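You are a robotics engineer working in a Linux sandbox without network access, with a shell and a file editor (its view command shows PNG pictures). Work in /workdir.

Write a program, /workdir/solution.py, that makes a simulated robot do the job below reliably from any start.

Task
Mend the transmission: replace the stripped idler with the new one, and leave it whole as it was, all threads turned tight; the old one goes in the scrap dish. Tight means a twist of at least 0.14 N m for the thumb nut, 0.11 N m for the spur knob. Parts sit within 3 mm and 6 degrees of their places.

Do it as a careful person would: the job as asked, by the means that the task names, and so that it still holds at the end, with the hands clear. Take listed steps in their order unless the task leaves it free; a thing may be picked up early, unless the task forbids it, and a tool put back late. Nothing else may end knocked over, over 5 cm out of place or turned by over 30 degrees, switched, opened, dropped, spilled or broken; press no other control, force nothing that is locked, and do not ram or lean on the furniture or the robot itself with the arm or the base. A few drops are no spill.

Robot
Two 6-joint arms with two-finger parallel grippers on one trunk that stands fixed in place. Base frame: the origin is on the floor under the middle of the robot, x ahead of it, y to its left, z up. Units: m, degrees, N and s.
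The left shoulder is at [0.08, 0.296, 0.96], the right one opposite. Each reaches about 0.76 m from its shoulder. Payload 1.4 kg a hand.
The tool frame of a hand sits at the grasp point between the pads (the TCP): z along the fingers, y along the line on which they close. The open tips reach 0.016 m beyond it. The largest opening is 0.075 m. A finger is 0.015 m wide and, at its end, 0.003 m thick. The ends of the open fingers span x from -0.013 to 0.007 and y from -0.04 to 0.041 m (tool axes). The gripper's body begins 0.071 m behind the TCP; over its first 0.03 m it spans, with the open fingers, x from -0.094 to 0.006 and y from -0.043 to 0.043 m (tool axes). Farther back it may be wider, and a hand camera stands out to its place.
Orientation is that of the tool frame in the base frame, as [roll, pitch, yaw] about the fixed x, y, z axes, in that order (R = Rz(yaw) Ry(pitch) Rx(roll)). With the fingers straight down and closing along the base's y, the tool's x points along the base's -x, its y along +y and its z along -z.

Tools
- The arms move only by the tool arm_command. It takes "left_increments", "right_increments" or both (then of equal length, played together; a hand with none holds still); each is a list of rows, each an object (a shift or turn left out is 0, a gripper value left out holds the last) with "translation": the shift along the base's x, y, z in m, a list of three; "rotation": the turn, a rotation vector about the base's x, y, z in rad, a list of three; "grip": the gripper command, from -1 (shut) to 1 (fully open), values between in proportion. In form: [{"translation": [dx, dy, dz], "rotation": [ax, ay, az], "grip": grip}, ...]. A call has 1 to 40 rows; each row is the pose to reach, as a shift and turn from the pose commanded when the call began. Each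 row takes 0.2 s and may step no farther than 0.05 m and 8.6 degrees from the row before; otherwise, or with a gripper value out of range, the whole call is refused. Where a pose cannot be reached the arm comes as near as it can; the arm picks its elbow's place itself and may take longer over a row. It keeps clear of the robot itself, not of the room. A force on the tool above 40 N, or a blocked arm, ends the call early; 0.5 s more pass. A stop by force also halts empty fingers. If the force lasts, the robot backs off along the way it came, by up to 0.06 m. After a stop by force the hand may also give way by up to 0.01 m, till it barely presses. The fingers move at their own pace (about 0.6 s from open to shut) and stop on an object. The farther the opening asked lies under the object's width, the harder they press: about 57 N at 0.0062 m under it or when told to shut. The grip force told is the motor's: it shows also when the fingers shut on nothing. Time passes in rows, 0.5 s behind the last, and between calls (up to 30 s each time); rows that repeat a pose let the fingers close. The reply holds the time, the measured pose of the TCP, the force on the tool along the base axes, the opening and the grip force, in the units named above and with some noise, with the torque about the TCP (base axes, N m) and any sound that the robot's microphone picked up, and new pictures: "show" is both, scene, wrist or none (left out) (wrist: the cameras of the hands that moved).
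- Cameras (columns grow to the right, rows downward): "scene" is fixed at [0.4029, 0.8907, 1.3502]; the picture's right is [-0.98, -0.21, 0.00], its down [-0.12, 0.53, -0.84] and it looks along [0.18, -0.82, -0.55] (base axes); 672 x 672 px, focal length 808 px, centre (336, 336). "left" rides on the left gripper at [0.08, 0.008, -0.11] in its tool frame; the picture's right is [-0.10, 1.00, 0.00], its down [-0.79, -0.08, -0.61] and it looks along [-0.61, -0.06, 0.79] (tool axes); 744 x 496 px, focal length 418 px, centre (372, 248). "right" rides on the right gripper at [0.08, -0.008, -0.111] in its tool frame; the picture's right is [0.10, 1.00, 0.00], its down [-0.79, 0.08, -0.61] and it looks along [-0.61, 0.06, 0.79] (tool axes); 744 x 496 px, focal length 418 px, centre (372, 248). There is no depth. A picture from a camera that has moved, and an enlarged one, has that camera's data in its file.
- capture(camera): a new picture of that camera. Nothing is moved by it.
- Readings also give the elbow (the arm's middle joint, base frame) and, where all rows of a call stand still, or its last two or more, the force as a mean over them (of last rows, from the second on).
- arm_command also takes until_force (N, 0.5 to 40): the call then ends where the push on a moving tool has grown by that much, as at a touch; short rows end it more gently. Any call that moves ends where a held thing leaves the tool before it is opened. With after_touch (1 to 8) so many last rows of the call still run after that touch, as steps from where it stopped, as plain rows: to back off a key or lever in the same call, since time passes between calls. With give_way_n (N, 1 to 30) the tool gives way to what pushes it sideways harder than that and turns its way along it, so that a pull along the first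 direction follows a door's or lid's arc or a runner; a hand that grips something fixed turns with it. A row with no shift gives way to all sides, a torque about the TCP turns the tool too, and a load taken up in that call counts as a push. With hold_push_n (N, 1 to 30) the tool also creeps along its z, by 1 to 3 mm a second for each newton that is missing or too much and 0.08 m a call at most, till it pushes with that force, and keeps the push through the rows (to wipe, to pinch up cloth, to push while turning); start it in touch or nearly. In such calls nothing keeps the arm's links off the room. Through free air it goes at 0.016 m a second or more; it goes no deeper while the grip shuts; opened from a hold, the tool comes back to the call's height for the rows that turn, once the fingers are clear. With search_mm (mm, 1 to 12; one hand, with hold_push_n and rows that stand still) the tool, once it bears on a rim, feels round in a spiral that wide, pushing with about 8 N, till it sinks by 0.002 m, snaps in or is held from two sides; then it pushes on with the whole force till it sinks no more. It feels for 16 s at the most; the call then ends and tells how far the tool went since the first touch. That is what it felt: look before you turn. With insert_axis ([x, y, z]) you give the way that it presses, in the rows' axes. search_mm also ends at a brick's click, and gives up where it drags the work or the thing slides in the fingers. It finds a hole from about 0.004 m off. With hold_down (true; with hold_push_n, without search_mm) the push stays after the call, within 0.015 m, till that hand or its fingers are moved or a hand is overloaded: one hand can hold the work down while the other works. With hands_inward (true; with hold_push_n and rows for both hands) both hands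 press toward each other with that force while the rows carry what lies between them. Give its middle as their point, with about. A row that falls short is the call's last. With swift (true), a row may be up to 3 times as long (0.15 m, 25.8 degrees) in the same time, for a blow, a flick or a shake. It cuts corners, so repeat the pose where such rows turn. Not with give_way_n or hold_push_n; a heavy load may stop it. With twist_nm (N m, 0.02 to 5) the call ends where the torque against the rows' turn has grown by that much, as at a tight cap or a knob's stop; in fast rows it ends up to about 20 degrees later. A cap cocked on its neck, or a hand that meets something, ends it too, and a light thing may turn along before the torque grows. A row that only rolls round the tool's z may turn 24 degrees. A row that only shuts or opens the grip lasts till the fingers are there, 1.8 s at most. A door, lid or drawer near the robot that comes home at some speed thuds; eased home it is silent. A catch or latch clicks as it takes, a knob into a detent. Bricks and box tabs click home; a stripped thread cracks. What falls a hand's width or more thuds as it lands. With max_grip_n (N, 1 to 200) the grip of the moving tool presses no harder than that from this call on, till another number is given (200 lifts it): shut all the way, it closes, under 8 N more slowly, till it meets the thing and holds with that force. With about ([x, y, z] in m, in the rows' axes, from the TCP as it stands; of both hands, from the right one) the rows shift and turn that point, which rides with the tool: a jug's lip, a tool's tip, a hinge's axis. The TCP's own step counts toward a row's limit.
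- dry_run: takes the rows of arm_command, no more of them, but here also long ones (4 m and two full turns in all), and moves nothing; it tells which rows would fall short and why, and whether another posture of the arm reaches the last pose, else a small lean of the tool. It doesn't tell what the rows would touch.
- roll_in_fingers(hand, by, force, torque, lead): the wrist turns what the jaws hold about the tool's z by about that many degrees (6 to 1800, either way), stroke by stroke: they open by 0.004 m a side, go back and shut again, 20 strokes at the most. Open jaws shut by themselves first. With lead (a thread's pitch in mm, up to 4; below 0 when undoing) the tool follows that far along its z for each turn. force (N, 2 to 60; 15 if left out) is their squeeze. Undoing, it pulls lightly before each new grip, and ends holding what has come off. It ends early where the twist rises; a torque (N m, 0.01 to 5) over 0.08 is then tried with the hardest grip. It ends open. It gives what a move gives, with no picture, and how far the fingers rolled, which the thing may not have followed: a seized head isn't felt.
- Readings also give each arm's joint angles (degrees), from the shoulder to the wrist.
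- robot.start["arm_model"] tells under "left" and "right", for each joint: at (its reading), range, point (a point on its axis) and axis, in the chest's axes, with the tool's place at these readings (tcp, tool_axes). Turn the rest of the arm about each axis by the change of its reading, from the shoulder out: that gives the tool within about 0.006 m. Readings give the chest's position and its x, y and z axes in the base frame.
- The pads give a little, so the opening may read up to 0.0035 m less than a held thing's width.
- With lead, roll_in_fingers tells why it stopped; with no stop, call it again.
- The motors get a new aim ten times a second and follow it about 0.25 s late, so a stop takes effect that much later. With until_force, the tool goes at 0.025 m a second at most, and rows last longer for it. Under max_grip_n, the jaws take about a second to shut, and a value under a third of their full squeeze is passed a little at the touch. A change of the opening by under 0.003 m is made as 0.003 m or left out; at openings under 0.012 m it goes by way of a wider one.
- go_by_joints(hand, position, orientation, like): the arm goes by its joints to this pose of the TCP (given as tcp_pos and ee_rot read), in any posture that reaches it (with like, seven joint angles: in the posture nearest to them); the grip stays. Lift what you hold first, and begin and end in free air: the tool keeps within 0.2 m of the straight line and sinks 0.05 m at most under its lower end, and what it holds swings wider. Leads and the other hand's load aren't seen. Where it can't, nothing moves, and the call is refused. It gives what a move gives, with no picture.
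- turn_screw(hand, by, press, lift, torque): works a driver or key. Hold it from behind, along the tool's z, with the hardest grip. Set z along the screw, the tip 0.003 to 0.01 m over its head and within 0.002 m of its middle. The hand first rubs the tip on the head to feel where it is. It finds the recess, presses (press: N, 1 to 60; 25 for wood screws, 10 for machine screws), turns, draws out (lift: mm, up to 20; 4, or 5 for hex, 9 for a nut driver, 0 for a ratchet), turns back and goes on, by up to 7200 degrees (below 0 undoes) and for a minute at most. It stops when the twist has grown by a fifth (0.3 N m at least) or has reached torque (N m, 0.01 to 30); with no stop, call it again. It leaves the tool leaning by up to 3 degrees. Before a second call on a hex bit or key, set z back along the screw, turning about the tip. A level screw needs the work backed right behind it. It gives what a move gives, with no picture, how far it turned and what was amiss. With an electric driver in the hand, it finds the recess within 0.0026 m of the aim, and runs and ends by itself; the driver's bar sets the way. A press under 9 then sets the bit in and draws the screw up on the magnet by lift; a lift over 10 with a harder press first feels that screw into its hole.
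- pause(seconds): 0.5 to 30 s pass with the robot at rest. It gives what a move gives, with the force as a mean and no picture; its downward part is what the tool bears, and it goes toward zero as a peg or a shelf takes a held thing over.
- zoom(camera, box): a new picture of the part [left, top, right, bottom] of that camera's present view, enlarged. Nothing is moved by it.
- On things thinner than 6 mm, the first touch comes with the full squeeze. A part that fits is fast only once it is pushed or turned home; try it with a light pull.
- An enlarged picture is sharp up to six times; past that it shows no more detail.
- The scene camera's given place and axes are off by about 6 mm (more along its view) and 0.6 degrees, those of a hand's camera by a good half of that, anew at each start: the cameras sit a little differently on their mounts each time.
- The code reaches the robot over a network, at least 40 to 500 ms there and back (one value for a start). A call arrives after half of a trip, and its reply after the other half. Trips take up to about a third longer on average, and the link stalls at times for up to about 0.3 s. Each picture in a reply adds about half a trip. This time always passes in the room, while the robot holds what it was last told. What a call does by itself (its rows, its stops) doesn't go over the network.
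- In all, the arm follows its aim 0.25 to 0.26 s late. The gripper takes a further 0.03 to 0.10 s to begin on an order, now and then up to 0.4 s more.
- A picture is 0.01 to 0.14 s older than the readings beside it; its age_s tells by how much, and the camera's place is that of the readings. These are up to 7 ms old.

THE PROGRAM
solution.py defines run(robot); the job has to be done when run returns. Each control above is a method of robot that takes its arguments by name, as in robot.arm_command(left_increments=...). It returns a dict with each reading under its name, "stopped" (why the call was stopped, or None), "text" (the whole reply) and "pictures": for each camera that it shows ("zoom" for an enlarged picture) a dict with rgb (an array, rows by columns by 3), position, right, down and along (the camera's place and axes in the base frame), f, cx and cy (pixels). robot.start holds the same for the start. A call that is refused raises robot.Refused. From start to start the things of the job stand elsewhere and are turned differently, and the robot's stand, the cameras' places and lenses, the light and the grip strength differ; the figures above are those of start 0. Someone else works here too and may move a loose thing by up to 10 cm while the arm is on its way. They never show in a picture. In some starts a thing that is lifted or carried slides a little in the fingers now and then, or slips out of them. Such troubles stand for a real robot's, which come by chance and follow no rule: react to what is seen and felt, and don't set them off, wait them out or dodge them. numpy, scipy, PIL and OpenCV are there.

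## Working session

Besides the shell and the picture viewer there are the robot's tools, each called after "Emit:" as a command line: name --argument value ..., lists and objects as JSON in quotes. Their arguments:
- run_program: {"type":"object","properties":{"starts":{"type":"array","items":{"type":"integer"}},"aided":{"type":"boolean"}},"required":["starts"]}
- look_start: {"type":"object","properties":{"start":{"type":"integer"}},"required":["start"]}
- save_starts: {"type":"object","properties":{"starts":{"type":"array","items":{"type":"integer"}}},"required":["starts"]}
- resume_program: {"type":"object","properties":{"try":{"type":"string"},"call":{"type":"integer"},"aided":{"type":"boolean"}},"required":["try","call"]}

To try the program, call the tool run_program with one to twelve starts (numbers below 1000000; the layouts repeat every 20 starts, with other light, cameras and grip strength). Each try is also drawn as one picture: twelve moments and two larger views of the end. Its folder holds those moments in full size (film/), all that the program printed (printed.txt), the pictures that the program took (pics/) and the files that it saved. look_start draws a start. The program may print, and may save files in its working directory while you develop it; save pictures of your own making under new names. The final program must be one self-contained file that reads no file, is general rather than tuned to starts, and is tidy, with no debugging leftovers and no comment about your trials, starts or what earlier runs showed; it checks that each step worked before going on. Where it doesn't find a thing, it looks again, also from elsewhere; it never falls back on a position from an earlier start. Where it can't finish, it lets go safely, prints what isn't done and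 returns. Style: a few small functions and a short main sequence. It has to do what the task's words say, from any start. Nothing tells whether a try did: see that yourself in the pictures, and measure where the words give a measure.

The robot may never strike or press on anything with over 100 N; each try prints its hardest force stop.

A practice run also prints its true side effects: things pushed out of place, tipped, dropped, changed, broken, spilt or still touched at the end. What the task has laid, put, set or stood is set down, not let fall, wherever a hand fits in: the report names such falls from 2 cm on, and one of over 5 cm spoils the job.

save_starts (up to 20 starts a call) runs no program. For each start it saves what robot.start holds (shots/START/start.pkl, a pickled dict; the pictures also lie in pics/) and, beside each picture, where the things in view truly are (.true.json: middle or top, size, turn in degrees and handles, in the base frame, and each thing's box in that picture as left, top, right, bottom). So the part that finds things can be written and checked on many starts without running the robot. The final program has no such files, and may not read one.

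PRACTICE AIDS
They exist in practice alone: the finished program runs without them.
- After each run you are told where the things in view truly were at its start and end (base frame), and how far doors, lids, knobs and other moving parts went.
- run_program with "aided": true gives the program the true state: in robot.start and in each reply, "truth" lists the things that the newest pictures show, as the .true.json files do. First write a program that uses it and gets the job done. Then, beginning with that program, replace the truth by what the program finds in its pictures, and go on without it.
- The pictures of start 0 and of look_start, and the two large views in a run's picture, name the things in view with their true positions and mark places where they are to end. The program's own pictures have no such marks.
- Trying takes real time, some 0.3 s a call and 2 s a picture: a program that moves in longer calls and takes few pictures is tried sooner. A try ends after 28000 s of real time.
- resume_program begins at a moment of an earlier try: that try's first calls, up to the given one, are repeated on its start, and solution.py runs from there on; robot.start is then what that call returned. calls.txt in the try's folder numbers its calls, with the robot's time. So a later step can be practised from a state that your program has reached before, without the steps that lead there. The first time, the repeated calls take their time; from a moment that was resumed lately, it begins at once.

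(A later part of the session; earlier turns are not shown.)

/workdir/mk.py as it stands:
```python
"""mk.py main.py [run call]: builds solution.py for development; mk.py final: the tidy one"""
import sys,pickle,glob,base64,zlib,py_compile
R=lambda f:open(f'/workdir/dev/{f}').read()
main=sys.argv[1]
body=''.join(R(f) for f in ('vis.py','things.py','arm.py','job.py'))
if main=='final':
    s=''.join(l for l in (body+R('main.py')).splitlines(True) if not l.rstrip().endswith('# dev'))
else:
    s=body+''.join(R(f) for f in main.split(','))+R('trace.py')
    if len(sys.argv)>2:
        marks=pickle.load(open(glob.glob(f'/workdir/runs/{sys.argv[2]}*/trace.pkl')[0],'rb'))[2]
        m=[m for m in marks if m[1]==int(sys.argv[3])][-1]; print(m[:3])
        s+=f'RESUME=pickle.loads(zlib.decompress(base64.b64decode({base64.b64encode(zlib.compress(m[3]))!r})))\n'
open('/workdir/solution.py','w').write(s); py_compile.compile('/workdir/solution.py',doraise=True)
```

```bash
cd /workdir && for s in 70 72 73; do grep -vE "^\[[0-9]+\] #|truth" runs/085_start$s/log.txt | grep -B2 -A8 "STOPPED" | cut -c1-150; echo; done; grep -vE "^\[[0-9]+\] #" runs/085_start75/log.txt | awk -F'[][]' '$2>=268 && $2<=310' | cut -c1-200; ls runs/085_start75/pics | grep png | tail -60 | head -40 | tr '\n' ' '
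```

```text
[468] grip cover | l t891 pads [-105.4  220.    12.3] lag [-0.7 -0.3  0.8] 0.0 F [ 2.5 -0.4  0.2] Tz -0.01 w 54.6 sq 46.5
[469] == holding cover
[470] STOPPED stopped in row 5 (left hand): the held thing left the tool; the commanded pose is now the measured one
Trouble: the left arm stopped in row 5 (left hand): the held thing left the tool; the commanded pose is now the measured one
[470] MISHAP the left arm stopped in row 5 (left hand): the held thing left the tool; the commanded pose is now the measured one | l t894 pads [-98.8 
[476] == recovered
[482] fits [-95.1 213.9  10.7] 1 129; [-95.1 213.9  10.7] 1 129; [-95.2 213.9  10.7] 1 129; [-95.8 213.8  11.6] 1 103; [-98.8 214.1  13. ] 2 87;
[482] found cover [-100.2  214.     0.5] 87.8 0.7 err [ 0.9 -0.9  1. ] yaw -2.0 tilt 0
[483] hollow 97.7
[483] pick cover left 20 -2.2
[485] seen cover [-0.4  2.1 -0.2  0.1  0.5 -0. ] err [0.5 1.1 0.3] yaw -2.0 tilt 0
--
[638] stroke 0 -89.5 46.0 | l t1261 pads [-1.  70.2 57.3] lag [-1.   0.2  0.4] 0.5 F [-8.1  1.5  3. ] Tz 0.15 w 18.3 sq 46.9
[640] grip left thumb nut | l t1267 pads [ 0.7 70.2 58.6] lag [0.7 0.2 2. ] -0.1 F [ 6.7 -1.8  1.7] Tz 0.01 w 18.7 sq 47.8
[641] STOPPED stopped in row 4 (left hand): the torque grew by the amount asked; the commanded pose is now the measured one
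[641] stroke 1 21.7 46.0 | l t1269 pads [ 2.  70.6 58.5] lag [0. 0. 0.] 0.0 F [ 1.4  1.9 -2.6] Tz -0.07 w 18.7 sq 47.5
[643] grip left thumb nut | l t1273 pads [ 0.9 70.8 57.4] lag [0.9 0.9 0.9] 0.1 F [-0.6  1.4 -0.4] Tz -0.06 w 18.7 sq 47.7
[644] STOPPED stopped in row 3 (left hand): the torque grew by the amount asked; the commanded pose is now the measured one
[644] stroke 2 38.7 46.0 | l t1274 pads [ 1.5 71.9 57.8] lag [0. 0. 0.] -0.0 F [-6.9  3.7 -5.1] Tz -0.15 w 18.3 sq 46.6
[648] height left thumb nut -0.3 [-0.5 -0.1  0.2]
[648] == step 13
[648] pick right thumb nut left 25 -30.0
[650] seen right thumb nut [-0.1 -4.   1.4 -0.1  0.1  0. ] err [ 0.6 -3.7  1.9] yaw -80.0 tilt 0
[658] grip right thumb nut | l t1289 pads [-151.1   44.3   11.2] lag [ 1.1 -0.5  0.1] 0.2 F [-0.4  0.8  0.7] Tz 0.00 w 18.7 sq 45.3
[659] == holding right thumb nut
[662] in hand right thumb nut [-0.6  0.5 -1.1 -0.9 -1.6  0. ] err [-0.   0.6  0.4] yaw -77.0 tilt 2
--
[785] stroke 0 -89.3 46.3 | l t1570 pads [  0.3 -70.1  56.4] lag [ 0.2 -0.1 -0.7] 0.7 F [ 4.2 -3.1  0.1] Tz 0.12 w 18.3 sq 45.1
[790] grip right thumb nut | l t1578 pads [ -0.5 -70.1  54.1] lag [ 1.2  1.4 -4. ] 0.3 F [-4.   3.5  0.3] Tz -0.04 w 18.7 sq 48.0
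[791] STOPPED stopped in row 14 (left hand): the torque grew by the amount asked; the commanded pose is now the measured one
[791] stroke 1 -83.2 46.0 | l t1584 pads [  0.5 -71.8  54. ] lag [0. 0. 0.] -0.0 F [ 2.3 -2.2  0.3] Tz 0.00 w 18.3 sq 44.6
[795] grip right thumb nut | l t1591 pads [  0.2 -70.4  56.3] lag [1.7 1.5 0.7] 0.4 F [-1.7  2.6  0.3] Tz -0.01 w 18.7 sq 47.7
[796] STOPPED stopped in row 3 (left hand): the torque grew by the amount asked; the commanded pose is now the measured one
[796] stroke 2 8.2 46.0 | l t1592 pads [  2.7 -69.   56.2] lag [0. 0. 0.] -0.0 F [-2.9  2.3 -2. ] Tz -0.06 w 18.3 sq 45.9
[800] height right thumb nut 0.1 [-0.4 -0.1  0.4]
[800] == step 14
[800] pick spur gear left 20 -31.8
[802] seen spur gear [ 4.3 -0.2 -0.6 -0.   0.5 -0.5] err [ 1.7 -2.7 -0.6] yaw -61.0 tilt 0
[810] grip spur gear | l t1607 pads [-98.  -11.9  13.1] lag [ 2.4 -1.8  2.9] 0.6 F [ 3.  -4.  -0.4] Tz -0.02 w 16.4 sq 43.9
[811] == holding spur gear
[814] in hand spur gear [ 1.  -1.7 -0.3 -0.1  0.4 -0.8] err [ 0.8 -0.  -0.4] yaw -88.0 tilt 1
--
[930] stroke 0 -88.1 63.1 | l t1873 pads [-0.3 28.7 73.4] lag [-0.4 -1.3  1.9] 1.9 F [ 5.  -2.   2.8] Tz 0.21 w 22.6 sq 47.3
[935] grip spur knob | l t1882 pads [ 0.1 30.  68.9] lag [-0.5  1.  -2.6] 0.8 F [-5.8  2.6  0.2] Tz 0.02 w 22.6 sq 45.9
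[936] STOPPED stopped in row 3 (left hand): the torque grew by the amount asked; the commanded pose is now the measured one
[936] stroke 1 34.6 63.1 | l t1883 pads [ 1.5 31.5 68.7] lag [0. 0. 0.] 0.0 F [-2.8  2.1 -0.4] Tz -0.15 w 22.6 sq 46.5
[940] grip spur knob | l t1888 pads [ 0.3 30.1 69.1] lag [ 1.1  0.3 -0.5] 0.0 F [ 1.3 -1.2  0.5] Tz 0.05 w 22.2 sq 45.4
[941] STOPPED stopped in row 3 (left hand): the torque grew by the amount asked; the commanded pose is now the measured one
[941] stroke 2 41.3 63.1 | l t1890 pads [ 1.  31.  68.8] lag [0. 0. 0.] 0.0 F [-2.7  1.8 -0.5] Tz -0.09 w 22.6 sq 45.7
[945] height spur knob 0.3 [-0.2 -0.3  0.6]

[317] grip cover | l t748 pads [-0.5  0.3 38.5] lag [0.2 0.9 0.3] -0.1 F [-1.9  0.3  1.3] Tz 0.00 w 54.4 sq 49.5
[319] == holding cover
[320] STOPPED stopped in row 7 (left hand): the held thing left the tool; the commanded pose is now the measured one
Trouble: the left arm stopped in row 7 (left hand): the held thing left the tool; the commanded pose is now the measured one
[320] MISHAP the left arm stopped in row 7 (left hand): the held thing left the tool; the commanded pose is now the measured one | l t754 pads [-12.8 
[321] swing [ 0.2 -1.7  0.1]
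[328] == recovered
[333] fits [-13.7  68.6  45.3] 25 125; [-13.7  68.6  45.3] 25 125; [-13.7  68.6  45.3] 25 125; [-13.7  68.6  45.3] 25 125;
[333] found cover [-14.7  68.3  33.9] 33.1 25.3 err [ 0.8 -0.5 -0.6] yaw -57.0 tilt 25
[334] hollow 98.0
[334] turn over cover left -56.9 30 10
--
[582] grip cover | l t1183 pads [-57.9 234.   13.9] lag [ 0.4 -0.4  0.3] 0.1 F [-0.2  0.3  0.6] Tz -0.05 w 54.6 sq 50.3
[583] == holding cover
[584] STOPPED stopped in row 1 (left hand): the held thing left the tool; the commanded pose is now the measured one
Trouble: the left arm stopped in row 1 (left hand): the held thing left the tool; the commanded pose is now the measured one
[584] MISHAP the left arm stopped in row 1 (left hand): the held thing left the tool; the commanded pose is now the measured one | l t1185 pads [-59.1
[590] == recovered
[596] fits [-57.7 229.5  12.4] 3 120; [-57.  229.2  10.9] 1 108; [-57.2 229.2  11.4] 1 108; [-57.  229.2  10.8] 1 108; [-57.  229.2  10.8] 1 108;
[596] found cover [-62.9 229.2   2.2] 98.9 3.0 err [ 0.4 -0.3  2.6] yaw 9.0 tilt 0
[597] hollow 96.9
[597] pick cover left 15 8.9
[599] seen cover [ 0.5 -2.   1.9  0.1  0.3 -0.3] err [ 0.7 -1.9  2.4] yaw 9.0 tilt 0
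--
[719] stroke 0 -89.3 46.4 | l t1526 pads [-0.8 69.7 57.1] lag [-0.8 -0.3 -0.2] 0.7 F [ 1.7 -0.3  3.5] Tz 0.04 w 18.9 sq 48.3
[722] grip left thumb nut | l t1533 pads [ 0.5 70.2 57.5] lag [ 1.3 -0.2  0.7] 0.1 F [ 1.3 -1.7  1. ] Tz 0.01 w 18.4 sq 50.4
[723] STOPPED stopped in row 5 (left hand): the torque grew by the amount asked; the commanded pose is now the measured one
[723] stroke 1 16.8 46.3 | l t1536 pads [ 0.9 71.  57.2] lag [0. 0. 0.] 0.0 F [ 0.7 -0.3 -1.4] Tz 0.00 w 18.4 sq 50.1
[726] grip left thumb nut | l t1541 pads [ 0.5 70.4 57.8] lag [0.9 1.3 1.5] 0.2 F [ 0.  -1.   4.9] Tz 0.02 w 18.4 sq 48.5
[727] STOPPED stopped in row 3 (left hand): the torque grew by the amount asked; the commanded pose is now the measured one
[727] stroke 2 40.9 46.3 | l t1542 pads [ 0.5 71.5 57.7] lag [0. 0. 0.] 0.0 F [-1.5 -0.5  0.5] Tz -0.05 w 18.4 sq 48.6
[731] height left thumb nut 0.3 [-0.5 -0.3  0.9]
[731] == step 13
[731] pick right thumb nut left 20 -45.0
[733] seen right thumb nut [-2.5 -1.9  0.4 -0.4  0.3  0. ] err [-2.1 -1.7  0.9] yaw -45.0 tilt 0
[738] grip right thumb nut | l t1556 pads [-91.6   2.2   9.8] lag [ 0.4 -0.4 -0.1] 0.6 F [ 3.2 -0.7  0.5] Tz 0.02 w 18.9 sq 48.8
[739] == holding right thumb nut
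[742] in hand right thumb nut [-1.1  0.2 -0.3 -0.4 -0.7  0.1] err [0.8 0.8 0.1] yaw -15.0 tilt 0
--
[822] stroke 0 -89.1 46.4 | l t1795 pads [ -1.  -71.8  57.7] lag [-1.1 -1.8  0.4] 0.9 F [ 0.1 -1.2  0.3] Tz 0.09 w 18.5 sq 48.3
[824] grip right thumb nut | l t1802 pads [  0.4 -69.5  57.2] lag [0.4 0.5 0.3] 0.5 F [-0.5  1.1 -0.1] Tz -0.02 w 18.9 sq 48.4
[825] STOPPED stopped in row 4 (left hand): the torque grew by the amount asked; the commanded pose is now the measured one
[825] stroke 1 21.9 46.4 | l t1804 pads [  2.1 -68.8  57.4] lag [0. 0. 0.] 0.0 F [-0.7  0.7 -0.9] Tz -0.09 w 18.4 sq 46.8
[827] grip right thumb nut | l t1807 pads [  0.1 -69.9  57.5] lag [0.2 0.1 0.7] 0.4 F [ 1.2 -0.9  0.3] Tz -0.03 w 18.5 sq 46.6
[828] STOPPED stopped in row 3 (left hand): the torque grew by the amount asked; the commanded pose is now the measured one
[828] stroke 2 38.4 46.3 | l t1809 pads [  0.5 -68.9  57.7] lag [0. 0. 0.] -0.0 F [-3.6  3.  -1.5] Tz -0.08 w 18.5 sq 46.2
[832] height right thumb nut 0.4 [-0.5 -0.3  1. ]
[832] == step 14
[832] pick spur gear left 20 101.0
[834] swing [-1.8  0.8 -0.6]
[836] seen spur gear [-4.7  4.4  0.   0.3  0.7 -0. ] err [-3.   1.7  0. ] yaw 13.0 tilt 0
[842] grip spur gear | l t1825 pads [-106.9  113.2   14.4] lag [ 1.9 -0.4  2.8] 0.6 F [ 1.1 -0.3  2.3] Tz 0.01 w 16.3 sq 48.1
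[843] == holding spur gear
--
[965] stroke 0 -88.2 63.4 | l t2106 pads [-1.6 28.2 70.8] lag [-1.7 -1.8 -1. ] 1.8 F [-7.  -0.2  1.8] Tz 0.22 w 22.8 sq 48.1
[967] grip spur knob | l t2113 pads [ 0.3 31.2 71.5] lag [0.3 1.2 0. ] 0.9 F [ 1.5 -0.9 -0.4] Tz 0.06 w 22.4 sq 48.3
[968] STOPPED stopped in row 3 (left hand): the torque grew by the amount asked; the commanded pose is now the measured one
[968] stroke 1 37.1 63.4 | l t2115 pads [ 0.7 31.2 71.5] lag [0. 0. 0.] -0.0 F [-1.5  1.1  0.4] Tz -0.08 w 22.4 sq 49.2
[971] grip spur knob | l t2119 pads [-0.1 29.9 72.1] lag [0.6 0.6 1. ] -0.5 F [0.8 0.7 2. ] Tz -0.05 w 22.4 sq 47.5
[972] STOPPED stopped in row 3 (left hand): the torque grew by the amount asked; the commanded pose is now the measured one
[972] stroke 2 40.6 63.4 | l t2120 pads [ 0.7 32.  71.7] lag [0. 0. 0.] -0.0 F [-3.1  2.   0.7] Tz -0.14 w 22.4 sq 48.8
[976] height spur knob 0.5 [-0.4 -0.2  0.9]

[678] grip cover | l t1132 pads [-29.6 219.   12.7] lag [ 1.4 -0.2  1.5] -0.0 F [0.6 0.2 0.4] Tz 0.03 w 54.5 sq 50.7
[679] == holding cover
[680] STOPPED stopped in row 1 (left hand): the held thing left the tool; the commanded pose is now the measured one
Trouble: the left arm stopped in row 1 (left hand): the held thing left the tool; the commanded pose is now the measured one
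[680] MISHAP the left arm stopped in row 1 (left hand): the held thing left the tool; the commanded pose is now the measured one | l t1134 pads [-31. 
[686] == recovered
[692] fits [-26.9 214.8  10.8] 1 124; [-27.3 214.8  11.3] 1 123; [-27.2 214.8  11.3] 1 123;
[692] found cover [-32.  214.6   0.5] 90.9 1.0 err [ 0.1 -1.3  1. ] yaw 1.0 tilt 0
[693] hollow 96.5
[693] pick cover left 20 0.9
[695] seen cover [ 0.8 -0.3 -0.7  0.   0.3 -0.1] err [ 0.9 -1.7 -0.2] yaw 1.0 tilt 0
--
[838] stroke 0 -89.8 46.1 | l t1488 pads [-0.9 69.7 55.9] lag [-0.9 -0.3 -1. ] 0.2 F [-2.7  1.7  2. ] Tz 0.05 w 18.5 sq 51.0
[841] grip left thumb nut | l t1495 pads [-0.  69.5 59.3] lag [0.3 0.7 4.3] -0.0 F [-1.4  1.7  0.4] Tz 0.00 w 18.7 sq 50.3
[842] STOPPED stopped in row 6 (left hand): the torque grew by the amount asked; the commanded pose is now the measured one
[842] stroke 1 9.7 46.0 | l t1498 pads [ 1.4 70.5 59.6] lag [0. 0. 0.] -0.0 F [ 0.7 -0.4 -0.6] Tz -0.06 w 18.7 sq 51.0
[844] grip left thumb nut | l t1502 pads [ 0.6 69.9 57.7] lag [ 0.5 -0.1  1.2] 0.2 F [-4.6  1.2 -0.2] Tz 0.00 w 18.7 sq 50.3
[845] STOPPED stopped in row 2 (left hand): the torque grew by the amount asked; the commanded pose is now the measured one
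[845] stroke 2 41.2 46.0 | l t1503 pads [ 0.6 70.3 57.8] lag [0. 0. 0.] -0.0 F [-4.3  1.3  1. ] Tz -0.10 w 18.5 sq 51.0
[849] height left thumb nut -0.1 [-0.4 -0.3  0.3]
[849] == step 13
[849] pick right thumb nut left 30 -30.0
[851] seen right thumb nut [-0.5 -2.8  0.7 -0.2  0.3  0. ] err [-0.9 -3.1  1.2] yaw 17.0 tilt 0
[864] grip right thumb nut | l t1521 pads [-150.    30.8   11.6] lag [-1.4 -0.8 -1.5] 0.5 F [-0.1  0.1 -0.5] Tz 0.02 w 18.5 sq 51.3
[865] == holding right thumb nut
[868] in hand right thumb nut [ 0.9 -0.6  1.4 -0.7  0.1 -0.1] err [-0.2  1.3  0.9] yaw 17.0 tilt 1
--
[1000] stroke 0 -89.3 46.0 | l t1807 pads [ -0.9 -70.5  55.7] lag [-0.9 -0.6 -1.1] 0.7 F [-10.5   4.1   2.3] Tz 0.13 w 18.5 sq 51.2
[1004] grip right thumb nut | l t1814 pads [ -0.5 -70.4  56.9] lag [ 1.  -0.7  2.2] 0.8 F [ 1.5 -1.1  0.8] Tz -0.04 w 18.7 sq 50.7
[1005] STOPPED stopped in row 11 (left hand): the torque grew by the amount asked; the commanded pose is now the measured one
[1005] stroke 1 -55.5 46.0 | l t1819 pads [  0.8 -70.2  56.6] lag [0. 0. 0.] 0.0 F [ 3.2 -2.3  0.9] Tz -0.05 w 18.7 sq 50.4
[1009] grip right thumb nut | l t1825 pads [  0.5 -69.5  56.1] lag [1.9 1.1 1.6] 0.3 F [-2.6  1.1  1.3] Tz 0.00 w 18.7 sq 50.9
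[1010] STOPPED stopped in row 3 (left hand): the torque grew by the amount asked; the commanded pose is now the measured one
[1010] stroke 2 6.9 46.0 | l t1826 pads [  2.  -68.9  56.3] lag [0. 0. 0.] 0.0 F [-3.5  2.4 -0.4] Tz -0.04 w 18.5 sq 50.6
[1014] height right thumb nut 0.2 [-0.4  0.2  0.5]
[1014] == step 14
[1014] pick spur gear left 20 -17.6
[1016] seen spur gear [-0.3  0.7 -1.7  0.   0.6  0.3] err [ 0.5  0.4 -1.7] yaw -45.0 tilt 0
[1023] grip spur gear | l t1840 pads [-102.5  108.    13.2] lag [1.1 0.3 2.4] 0.9 F [-3.2  0.6  0.8] Tz 0.04 w 16.3 sq 50.9
[1024] == holding spur gear
[1027] in hand spur gear [ 0.4 -0.7  0.5  0.5  0.2 -0.6] err [0.5 0.7 0.4] yaw -87.0 tilt 1
--
[1163] stroke 0 -88.1 63.4 | l t2121 pads [-1.7 28.6 69.1] lag [-1.9 -1.4 -2.7] 1.9 F [-6.6  2.2  1.4] Tz 0.13 w 22.8 sq 51.1
[1166] grip spur knob | l t2128 pads [-0.1 30.  69.8] lag [ 0.8  0.7 -0.6] 0.8 F [-0.1  1.2  0.3] Tz -0.01 w 22.6 sq 50.8
[1167] STOPPED stopped in row 3 (left hand): the torque grew by the amount asked; the commanded pose is now the measured one
[1167] stroke 1 41.4 63.4 | l t2129 pads [ 0.6 30.8 69.7] lag [0. 0. 0.] 0.0 F [-3.1  2.4 -0.5] Tz -0.13 w 22.8 sq 50.6
[1170] grip spur knob | l t2132 pads [-0.7 29.7 72.5] lag [-0.3 -0.9  2.4] 0.0 F [-2.7  1.6  0.3] Tz 0.04 w 22.8 sq 51.0
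[1171] STOPPED stopped in row 3 (left hand): the torque grew by the amount asked; the commanded pose is now the measured one
[1171] stroke 2 38.5 63.4 | l t2134 pads [ 0.6 31.3 72.3] lag [0. 0. 0.] 0.0 F [-4.4  2.1 -1.3] Tz -0.16 w 22.8 sq 50.6
[1175] height spur knob 0.6 [-0.3 -0.2  1. ]

[269] MISHAP drop | l t719 pads [-24.  -50.  104.8] lag [-0.5  0.5 -0.2] -0.3 F [-0.3  1.2 -0.1] Tz -0.04 w 0.0 sq 39.7
[275] == recovered
[280] fits
[283] fits
[288] fits
[294] fits [-19.5 -78.2  16.3] 87 24; [-16.6 -76.8  17.1] 86 22; [-19.6 -77.5  16.3] 89 19;
[294] found right thumb nut [-19.1 -68.6  15.9] 25.3 87.4 err [ 0.6 -1.1 -1.8] yaw 1.0 tilt 90
[294] MISHAP the right thumb nut is out of reach | l t756 pads [-57.6 118.1 173.1] lag [-3.1  1.   2.7] -0.2 F [-2.4 -1.4 -0.5] Tz 0.07 w 20.0 sq 0.1
[300] == recovered
[305] fits [-20.7 -78.   17.1] 84 46; [-20.1 -78.3  17.7] 80 25; [-18.1 -77.4  18.3] 90 23; [-19.5 -77.1  19.2] 49 20;
[305] found right thumb nut [-19.5 -68.5  16. ] -1.5 83.7 err [-0.4 -0.9 -1.1] yaw 1.0 tilt 90
[305] MISHAP the right thumb nut is out of reach | l t779 pads [-96.2 -45.1 169.4] lag [ 0.5  0.  -1.1] -0.3 F [ 0.5 -1.3  0.7] Tz 0.00 w 32.0 sq 0.1
250_zoom.png 319_scene.png 320_left.png 321_scene.png 327_left.png 328_zoom.png 329_zoom.png 330_zoom.png 332_left.png 333_zoom.png 335_left.png 336_zoom.png 337_zoom.png 338_zoom.png 340_left.png 341_zoom.png 342_zoom.png 344_zoom.png 345_zoom.png 346_left.png 347_scene.png 353_left.png 354_zoom.png 355_zoom.png 356_zoom.png 357_left.png 358_scene.png 364_left.png 365_zoom.png 366_zoom.png 368_left.png 369_zoom.png 371_left.png 372_zoom.png 373_zoom.png 375_left.png 376_zoom.png 377_zoom.png 378_left.png 379_scene.png 
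```

```bash
cd /workdir && python3 mk.py final && wc -l solution.py && awk 'length>120' solution.py | head; grep -nE 'say\(|truths|checkpoint|trace\(|# dev|err\(' solution.py; ls bak; ls runs | tail -5
```

```text
1531 solution.py
dev1
dev10
dev11
dev12
dev2
dev3
dev4
dev5
dev6
dev7
dev8
dev9
final_030.py
final_043.py
final_046.py
final_054.py
final_059.py
final_068.py
final_073.py
085_start73
085_start74
085_start75
085_start76
085_start77
```

```bash
cd /workdir && sed -n 1,420p solution.py
```

```text
"""Replaces the stripped idler of the transmission and puts the transmission together again.

Shapes are given in mm; all else is in m. Poses are 4 x 4 matrices in the gearbox's frame, whose origin lies on the
table under the middle of the cover, with y toward the shaft and z up.
"""
from itertools import islice, product

import cv2
import numpy as np
from scipy.spatial.transform import Rotation

MM = 1e-3
X, Y, Z = np.eye(3)
inv, norm = np.linalg.inv, np.linalg.norm


class Mishap(Exception):
    """A step went wrong in a way that another try may mend."""


# ---------------------------------------------------------------- poses

def pose(position=(0, 0, 0), rotation=np.eye(3)):
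    matrix = np.eye(4)
    matrix[:3, :3], matrix[:3, 3] = rotation, position
    return matrix


def turn(vector):
    return Rotation.from_rotvec(vector).as_matrix()


def turn_of(matrix):
    return Rotation.from_matrix(matrix[:3, :3]).as_rotvec()


def spin(degrees):
    return pose(rotation=turn(Z * np.radians(degrees)))


def spin_of(matrix):
    return np.degrees(np.arctan2(-matrix[0, 1], matrix[1, 1]))


def tilt_of(matrix):
    return np.degrees(np.arccos(np.clip(matrix[2, 2], -1, 1)))


def levelled(matrix, height=0.):
    return pose((*matrix[:2, 3], height)) @ spin(spin_of(matrix))


def apply(matrix, points):
    return np.asarray(points) @ matrix[:3, :3].T + matrix[:3, 3]


def shifted(matrix, by):
    return pose(by) @ matrix


def turned(matrix, about, degrees):
    return pose(about) @ spin(degrees) @ pose(-about) @ matrix


def gap(start, end):
    return np.r_[end[:3, 3] - start[:3, 3], turn_of(end @ inv(start))]


def moved(matrix, by):
    return pose(matrix[:3, 3] + by[:3], turn(by[3:]) @ matrix[:3, :3])


# ---------------------------------------------------------------- shapes

WOOD, GREY, BLACK, RED, BLUE, WHITE, HOLE, BRASS, SHINY = range(9)
# lightness, red against green, yellow against blue
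COLOURS = np.array([(0, .2, .55), (0, 0, 0), (-1.2, 0, 0), (-.6, 1.6, .8), (-.8, -.7, -1.1),
                    (.2, 0, .05), (-1.8, 0, 0), (-.5, .3, .9), (np.nan,) * 3])


class Prism:
    """An upright convex solid with the colours of its top and its sides. If not sharp, it only hides others."""

    def __init__(self, outline, low, high, top, side=None, sharp=True):
        self.outline, self.low, self.high = np.array(outline) * MM, low * MM, high * MM
        self.top, self.side, self.sharp = top, top if side is None else side, sharp
        self.sides = np.roll(self.outline, -1, 0) - self.outline
        outward = self.sides[:, ::-1] * (1, -1) / norm(self.sides, axis=1)[:, None]
        self.normals = np.vstack([Z, -Z, np.c_[outward, np.zeros(len(outward))]])
        self.offsets = np.r_[self.high, -self.low, (outward * self.outline).sum(1)]

    def placed(self, place):
        outline = apply(place, np.c_[self.outline, np.zeros(len(self.outline))])[:, :2]
        return Prism(outline / MM, (self.low + place[2, 3]) / MM, (self.high + place[2, 3]) / MM,
                     self.top, self.side, self.sharp)

    def corners(self):
        return np.vstack([np.c_[self.outline, np.full(len(self.outline), z)] for z in (self.low, self.high)])

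    def covers(self, points, margin):
        """Whether any of the points lies in the solid, under it or within the margin of that."""
        return np.delete(points @ self.normals.T - self.offsets < margin, 1, axis=1).all(1).any()

    def hit(self, eye, rays):
        """How far along each ray the solid is met, and the colour there."""
        rate = rays @ self.normals.T
        reach = (self.offsets - self.normals @ eye) / np.where(rate == 0, 1e-12, rate)
        entry = np.where(rate < 0, reach, -np.inf)
        near, far = entry.max(1), np.where(rate >= 0, reach, np.inf).min(1)
        return np.where((near < far) & (near > 0), near, np.inf), np.where(entry.argmax(1) == 0, self.top, self.side)

    def edges(self, eye, spacing):
        """Points on the rims and on the upright contours, with their directions."""
        lengths = norm(self.sides, axis=1)
        ends = np.cumsum(lengths)
        along = np.linspace(0, ends[-1], max(12, int(ends[-1] / spacing)), endpoint=False) + 1e-4
        i = np.searchsorted(ends, along)
        way = self.sides[i] / lengths[i, None]
        rim = self.outline[i] + way * (along - ends[i] + lengths[i])[:, None]
        levels = (self.high, self.low) if self.high - self.low > 0.5 * MM else (self.high,)
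        rows = [np.c_[rim, np.full(len(rim), z), way, np.zeros(len(rim))] for z in levels]
        facing = self.normals[2:] @ eye > self.offsets[2:]
        heights = np.arange(self.low + spacing / 2, self.high, spacing)
        rows += [[*corner, z, *Z] for corner in self.outline[facing != np.roll(facing, 1)] for z in heights]
        return np.vstack(rows)


SIGNS = ((1, 1), (-1, 1), (-1, -1), (1, -1))


def block(x, y, half_x, half_y, *rest, radius=0., **more):
    steps = np.linspace(0, 90, 5) if radius else [45]
    return Prism([(x + sx * (half_x - radius) + radius * np.cos(a), y + sy * (half_y - radius) + radius * np.sin(a))
                  for k, (sx, sy) in enumerate(SIGNS) for a in np.radians(np.add(steps, 90 * k))], *rest, **more)


def disc(x, y, radius, *rest, sides=32, **more):
    angles = np.linspace(0, 2 * np.pi, sides, endpoint=False)
    return Prism(np.c_[x + radius * np.cos(angles), y + radius * np.sin(angles)], *rest, **more)


def mark(x, y, radius, z, colour=SHINY, sides=40):
    return disc(x, y, radius, z, z + 0.02, colour, sides=sides)


def gear(teeth, height, colour):
    flank = np.array([(-1.3, 1.03, 0), (0, 0.76, 0), (1, 0.36, 0)]) + X * teeth / 2
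    tooth = np.vstack([flank * (1, -1, 1), flank[::-1]])
    return [disc(0, 0, teeth / 2 - 1.2, 0, height, colour, SHINY, sharp=False),
            *(Prism(apply(spin(360 * k / teeth), tooth)[:, :2], 0, height, colour, SHINY) for k in range(teeth))]


def cast(solids, eye, rays, ground):
    hits = [solid.hit(eye, rays) for solid in solids]
    depth, colour = np.array([h[0] for h in hits]), np.array([h[1] for h in hits])
    first = depth.argmin(0), np.arange(len(rays))
    return depth[first], np.where(np.isfinite(depth[first]), colour[first], ground)


# ---------------------------------------------------------------- pictures

class Picture:
    def __init__(self, shot):
        self.rgb, self.f = shot['rgb'], shot['f']
        self.centre = np.array([shot['cx'], shot['cy']]) - 0.5
        axes = np.c_[shot['right'], shot['down'], shot['along']]
        self.pose = pose(shot['position'], Rotation.from_matrix(axes).as_matrix())
        smooth = cv2.GaussianBlur(self.rgb.astype(np.float32), (0, 0), 0.8)
        r, g, b = np.moveaxis(smooth / (smooth.mean(2, keepdims=True) + 20), 2, 0)
        light = np.sqrt(smooth.mean(2) / np.percentile(smooth.mean(2), 70))
        self.features = np.dstack([2.5 * light, r - g, (r + g) / 2 - b]).astype(np.float32)
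        self.free = np.ones(self.rgb.shape[:2], np.uint8)

    def project(self, points):
        return self.f * points[..., :2] / np.maximum(points[..., 2:], 1e-3) + self.centre

    def rays(self, pixels):
        pixels = np.asarray(pixels, float)
        return np.concatenate([(pixels - self.centre) / self.f, np.ones_like(pixels[..., :1])], -1)

    def at_height(self, pixel, height):
        ray = self.pose[:3, :3] @ self.rays(pixel)
        return self.pose[:3, 3] + ray * (height - self.pose[2, 3]) / min(ray[2], -1e-3)

    def sample(self, image, pixels):
        pixels = pixels.astype(np.float32)
        return cv2.remap(image, pixels[..., 0], pixels[..., 1], cv2.INTER_LINEAR, borderMode=cv2.BORDER_REPLICATE)

    def shows(self, pixels, margin=3):
        inside = ((pixels > margin) & (pixels < np.array(self.free.shape[::-1]) - margin - 1)).all(-1)
        return inside & (self.sample(self.free, pixels.reshape(1, -1, 2))[0] > 0).reshape(inside.shape)

    def hide(self, points):
        """Masks the hull of points that are given in the camera's frame."""
        hull = cv2.convexHull(np.round(self.project(points).clip(-1e4, 1e4)).astype(np.int32))
        cv2.fillConvexPoly(self.free, hull, 0)
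        cv2.polylines(self.free, [hull], True, 0, int(4 + self.f / 100))

    def across(self, view, edges):
        """Where edge points appear, and the picture's direction across each."""
        at = self.project(apply(view, edges[:, :3]))
        way = self.project(apply(view, edges[:, :3] + 1e-4 * edges[:, 3:6])) - at
        return at, way[:, ::-1] * (1, -1) / (norm(way, axis=1)[:, None] + 1e-9)

    def colours(self):
        """The colour of each pixel, judged against the wood that fills most of the picture's upper half."""
        level = np.log(cv2.GaussianBlur(self.rgb.astype(np.float32), (0, 0), 1.) + 8)
        half = len(level) // 2
        r, g, b = np.moveaxis(level - np.median(level[:half][self.free[:half] > 0], axis=0), 2, 0)
        light, red, yellow = (r + g + b) / 3, r - g, (r + g) / 2 - b
        return np.select([red > 0.45, (yellow < -0.9) & (red < -0.4), (light < -0.3) & (yellow > 0.05), light < -0.65,
                          yellow < -0.22], [RED, BLUE, BRASS, BLACK, WHITE], WOOD)


def seen_edges(picture, view, solids, ground):
    """Model edges that should show: point, direction, and the change of colour across them, if the ground is known."""
    eye = inv(view)[:3, 3]
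    spacing = np.clip(5 * norm(eye) / picture.f, 0.6 * MM, 3 * MM)
    edges = np.vstack([solid.edges(eye, spacing) for solid in solids if solid.sharp])
    at, normal = picture.across(view, edges)
    keep = picture.shows(at)
    keep[keep] = cast(solids, eye, edges[keep, :3] - eye, ground)[0] > 0.997
    edges, at, normal = edges[keep], at[keep], normal[keep]
    before, after = (cast(solids, eye, picture.rays(at + s * normal) @ view[:3, :3], ground)[1] for s in (-1, 1))
    change = np.where(ground == SHINY, np.nan, COLOURS[after] - COLOURS[before])
    return np.c_[edges, change / (norm(change, axis=1)[:, None] + 1e-9)][change.any(1)]


def edge_strength(slopes, change):
    signed = (slopes * np.nan_to_num(change)).sum(-1)
    return np.where(np.isnan(change[..., 0]), norm(slopes, axis=-1), signed)


def match(picture, view, edges, reach):
    """For each edge point the offset in pixels of the likeliest edge in the picture, and its weight."""
    at, normal = picture.across(view, edges)
    steps = np.arange(-reach - 2, reach + 3)
    line, along = at[:, None] + steps[:, None] * normal[:, None], normal[:, None, ::-1] * (1, -1)
    profile = sum(picture.sample(picture.features, line + s * along) for s in (-1.5, 0, 1.5)) / 3
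    strength = edge_strength(profile[:, 2:] - profile[:, :-2], edges[:, None, 6:])
    left, mid, right = strength[:, :-2], strength[:, 1:-1], strength[:, 2:]
    merit = np.where((mid >= left) & (mid > right), mid, 0) * np.exp(-(steps[2:-2] / reach) ** 2)
    best = np.arange(len(edges)), merit.argmax(1)
    left, mid, right = left[best], mid[best], right[best]
    offset = steps[2:-2][best[1]] + np.clip((right - left) / (2 * (2 * mid - left - right) + 1e-9), -1, 1)
    return at, normal, offset, np.clip((mid - 0.03) / 0.08, 0, 1) * (merit[best] > 0) * picture.shows(at)


def best_shift(picture, view, edges, reach):
    """Turns the camera to the shift of the picture at which the model's edges match best; gives the score too."""
    if len(edges) < 20:
        return -1, view
    at, normal = picture.across(view, edges)
    step = max(1., reach / 16)
    smooth = cv2.GaussianBlur(picture.features, (0, 0), step)
    line = np.arange(-reach, reach + 1, step)
    shifts = np.stack(np.meshgrid(line, line), -1).reshape(-1, 2)
    pick = slice(None, None, 1 + len(at) // 300)
    before, after = (picture.sample(smooth, (at + s * step * normal)[pick, None] + shifts) for s in (-1, 1))
    score = np.tanh(edge_strength(after - before, edges[pick, None, 6:]) / 0.3).mean(0)
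    shift = shifts[(score - 0.03 * (norm(shifts, axis=1) / reach) ** 2).argmax()]
    old, new = picture.rays([at.mean(0), at.mean(0) + shift])
    return score.max(), pose(rotation=turn(np.cross(old, new) / norm(old) / norm(new))) @ view


def fit(picture, edges_from, guesses, pivot, spread, search):
    """The pose of a model in the camera's frame, and the share of its edges that were found.

    spread is how far a guess may be off (m, and rad about the pivot); search is the same in pixels.
    """
    starts = [(*best_shift(picture, guess, edges_from(guess), search), guess) for guess in guesses]
    _, view, guess = max(starts, key=lambda start: start[0])
    prior = np.diag(np.repeat(spread, 3) ** -2.)
    for reach in (10, 10, 7, 5, 4, 3, 3):
        if reach in (10, 4):
            edges = edges_from(view)
        if len(edges) < 20:
            return guess, 0.
        at, normal, offset, weight = match(picture, view, edges, reach)
        points, centre = apply(view, edges[:, :3]), apply(view, pivot)
        rate = np.c_[normal, -(normal * points[:, :2]).sum(1) / points[:, 2]] * (picture.f / points[:, 2:])
        rate = np.c_[rate, np.cross(points - centre, rate)]
        drift = np.r_[centre - apply(guess, pivot), turn_of(view @ inv(guess))]
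        step = np.zeros(6)
        for scale in (reach, reach / 2, reach / 3, reach / 4):
            trust = 0.1 * weight / (1 + ((offset - rate @ step) / scale) ** 2) ** 2
            step = np.linalg.solve(rate.T * trust @ rate + prior, rate.T @ (trust * offset) - prior @ drift)
        view = pose(centre + step[:3], turn(step[3:])) @ pose(-centre) @ view
    return view, np.mean((weight > 0.3) & (abs(offset - rate @ step) < 1.5))


def locate(picture, solids, guesses, spread, search, ground=WOOD):
    """Fits solids to the picture from guesses at their pose, which may be off sideways by search (m)."""
    pivot = Z * max(solid.high for solid in solids) * 0.7
    views = [inv(picture.pose) @ guess for guess in guesses]
    view, share = fit(picture, lambda view: seen_edges(picture, view, solids, ground), views, pivot, spread,
                      search * picture.f / norm(apply(views[0], pivot)))
    return picture.pose @ view, share


def blobs(picture, colour, height, radius, on_wood=True):
    """Points of the table above which a patch of about this colour and size shows."""
    colours, seen, kernel = picture.colours(), picture.free > 0, np.ones((5, 5))
    mask = cv2.morphologyEx(((colours == colour) & seen).astype(np.uint8), cv2.MORPH_CLOSE, kernel)
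    count, labels, stats, middles = cv2.connectedComponentsWithStats(mask)
    for label in range(1, count):
        point = picture.at_height(middles[label], height)
        depth = apply(inv(picture.pose), point)[2]
        if depth < 0.6 and 0.1 < stats[label, cv2.CC_STAT_AREA] * (depth / picture.f / radius) ** 2 / np.pi < 2.5:
            ring = (cv2.dilate((labels == label).astype(np.uint8), kernel, iterations=3) > mask) & seen
            if not on_wood or 2 * np.isin(colours[ring], (WOOD, BRASS)).sum() > ring.sum():
                yield point * (1, 1, 0)


# ---------------------------------------------------------------- the things

SHAFT = [disc(0, 30, radius, 24, top, SHINY, sides=12, sharp=False) for radius, top in ((7.5, 49), (5.5, 59), (3, 73))]
BASE = [block(0, -2, 45.7, 103.7, 0, 7.5, GREY, WOOD), block(0, -5, 39.5, 26.6, 9, 15.8, RED),
        block(0, -5, 27.2, 52.7, 9.3, 24.5, BLACK, radius=6.5), block(0, 0, 9.7, 79.6, 9.3, 24.5, BLACK),
        *(mark(35 * a, 93 * b - 2, 1.5, 10.8, HOLE, sides=12) for a, b in SIGNS),
        *(disc(0, y, 3, 24, 56, SHINY, sides=12, sharp=False) for y in (70, -70)), *SHAFT,
        disc(0, -29, 23, 22, 32.2, BRASS, sides=16, sharp=False),
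        disc(0, -29, 10, 32, 41.2, BRASS, sides=12, sharp=False)]
HEXAGON = [mark(0, 0, 9.4, 13.97), mark(0, 0, 6.08, 14, sides=6)]


class Thing:
    """A shape about the middle of its foot, and the pose in which it was last seen or left."""
    oblong, fitted, dropped, place = False, False, False, None

    def __init__(self, name):
        self.name, self.corners = name, np.vstack([solid.corners() for solid in self.solids])
        self.radius, self.height = norm(self.corners[:, :2], axis=1).max(), self.corners[:, 2].max()

    def placed(self):
        return [solid.placed(self.place) for solid in self.solids]


class Dish(Thing):
    colour, oblong, solids = RED, True, [block(0, 0, 45, 60, 0, 25, RED, radius=8)]


class Part(Thing):
    """A part of the transmission.

    detail: its shape from close by; likeness: the share of these edges that has to show;
    period: the turn after which it fits again; tilts: the slants at which it can lie after a fall;
    grasp: the pads' place above its foot; width, opening: of the jaws, shut on it and open about it;
    post: the height at which its foot meets what it slides onto; rock: how far it is turned to and fro on the way;
    yaws: the hand's yaws that have room at its seat; twist: what it is tightened with (N m), if it has a thread.
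    """
    likeness, teeth, period, twist, rock, yaws, tilts = 0.5, 0, 0, 0, 7, range(-90, 46, 15), (90,)

    def __init__(self, name, y, z, fitted=True, angle=0):
        super().__init__(name)
        self.seat = pose(np.array([0, y, z]) * MM) @ spin(angle)
        self.fitted, self.place = fitted, self.seat if fitted else None
        body = self.solids[0].corners()
        self.middle, self.girth = body.mean(0), np.ptp(body[:, 0])


class Knob(Part):
    colour, twist, post, grasp, width, opening = RED, 0.22, 73 * MM, 8 * MM * Z, 22.6 * MM, 37 * MM
    solids = [disc(0, 0, 11.6, 0, 12.3, RED), disc(0, 0, 8.4, 12.3, 14, RED), mark(0, 0, 2.7, -0.1, HOLE)]
    detail = [mark(0, 0, 11.3, 12.5), mark(0, 0, 8.4, 14)]


class Spur(Part):
    colour, teeth, post, grasp, width, opening = BLUE, 45, 59 * MM, 13 * MM * Z, 17.3 * MM, 32 * MM
    period, yaws, tilts = 60, (-60,), ()
    solids = [disc(0, 0, 22.5, 0, 6, BLUE), disc(0, 0, 10, 6, 14, BLUE)]
    detail = [*gear(45, 6, BLUE), disc(0, 0, 10, 6, 13.5, BLUE, sharp=False), HEXAGON[0]]


class Nut(Part):
    colour, twist, post, grasp, width, opening = WHITE, 0.2, 56 * MM, 10.5 * MM * Z, 18.7 * MM, 33 * MM
    likeness, tilts = 0.65, (90, 50)
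    solids = [disc(0, 0, 9.4, 4.3, 14.9, WHITE, WOOD), disc(0, 0, 6.6, 0, 4.3, WOOD),
              *(mark(0, 0, 3.25, z, HOLE) for z in (-0.1, 15))]
    detail = [mark(0, 0, 9.25, 14.97), mark(0, 0, 3.25, 15)]
    face = np.array([mark(0, 0, radius, 15).corners() for radius in np.arange(4.4, 8.3, 0.3)])


class Cover(Part):
    colour, post, grasp, width, opening = BLACK, 56 * MM, 13 * MM * Z, 54.6 * MM, 69 * MM
    oblong, period, rock, yaws, tilts = True, 360, 2, (-90,), ()
    solids = detail = [block(0, -5, 27.2, 52.7, 0.5, 20.1, BLACK, radius=6.5),
                       block(0, 63.6, 9.7, 16, 0.5, 21, BLACK), block(0, -68.6, 9.7, 11, 0.5, 21, BLACK)]
    inside = np.array([(x, y, 20) for x in (-20, 20) for y in range(-45, 36, 4)]) * MM
    ears = np.array([(x, y, 21) for x in (-5, 0, 5) for y in (52, 56, 60, 64, -61, -64)]) * MM


class Idler(Part):
    teeth, post, grasp, width, opening = 28, 39 * MM, 17.5 * MM * Z, 14 * MM, 22 * MM
    period, rock, yaws, tilts = 360 / 28, 4, (-87,), (90, 125)

    def __init__(self, name, colour, fitted, likeness):
        self.colour, self.likeness = colour, likeness
        self.solids = [disc(0, 0, 14.2, 0, 10, colour), disc(0, 0, 7.5, 10, 18.9, colour),
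                       *(mark(0, 0, 3.1, z, HOLE) for z in (-0.1, 19))]
        self.detail = [*gear(28, 10, colour), disc(0, 0, 7.5, 10, 18.4, colour, sharp=False),
                       mark(0, 0, 5.54, 18.97), mark(0, 0, 3.1, 19)]
        super().__init__(name, 7, 22.2, fitted, self.period / 2)


def make_parts():
    return [Knob('spur knob', 30, 63), Spur('spur gear', 30, 49), Nut('left thumb nut', 70, 46),
            Nut('right thumb nut', -70, 46), Cover('cover', 0, 25),
            Idler('stripped idler', BRASS, True, 0.35), Idler('new idler', WHITE, False, 0.5)]


# ---------------------------------------------------------------- the arm

TABLE = 0.74  # a first guess at the table's height; the gearbox gives the true one
OPEN = 0.075
TRUNK = 0.175  # how far ahead the trunk stands out above the table, with a margin
STIFFNESS = np.array([80, 80, 80, 30, 10, 10])  # of the joints, in N m per rad
GRASP = np.array([-0.5, 0, 10.5]) * MM  # the middle of the pads' ends, in the tool's axes
# A finger's contour as its camera sees it, and its root, in the tool's axes with y counted from the pad.
FINGER = np.array([(-31, 0, -18.8), (-24.5, 0, -8.5), (-19, 0, .3), (-9.5, 0, 11.6), (-5, 0, 15.8), (5, 0, 16),
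```

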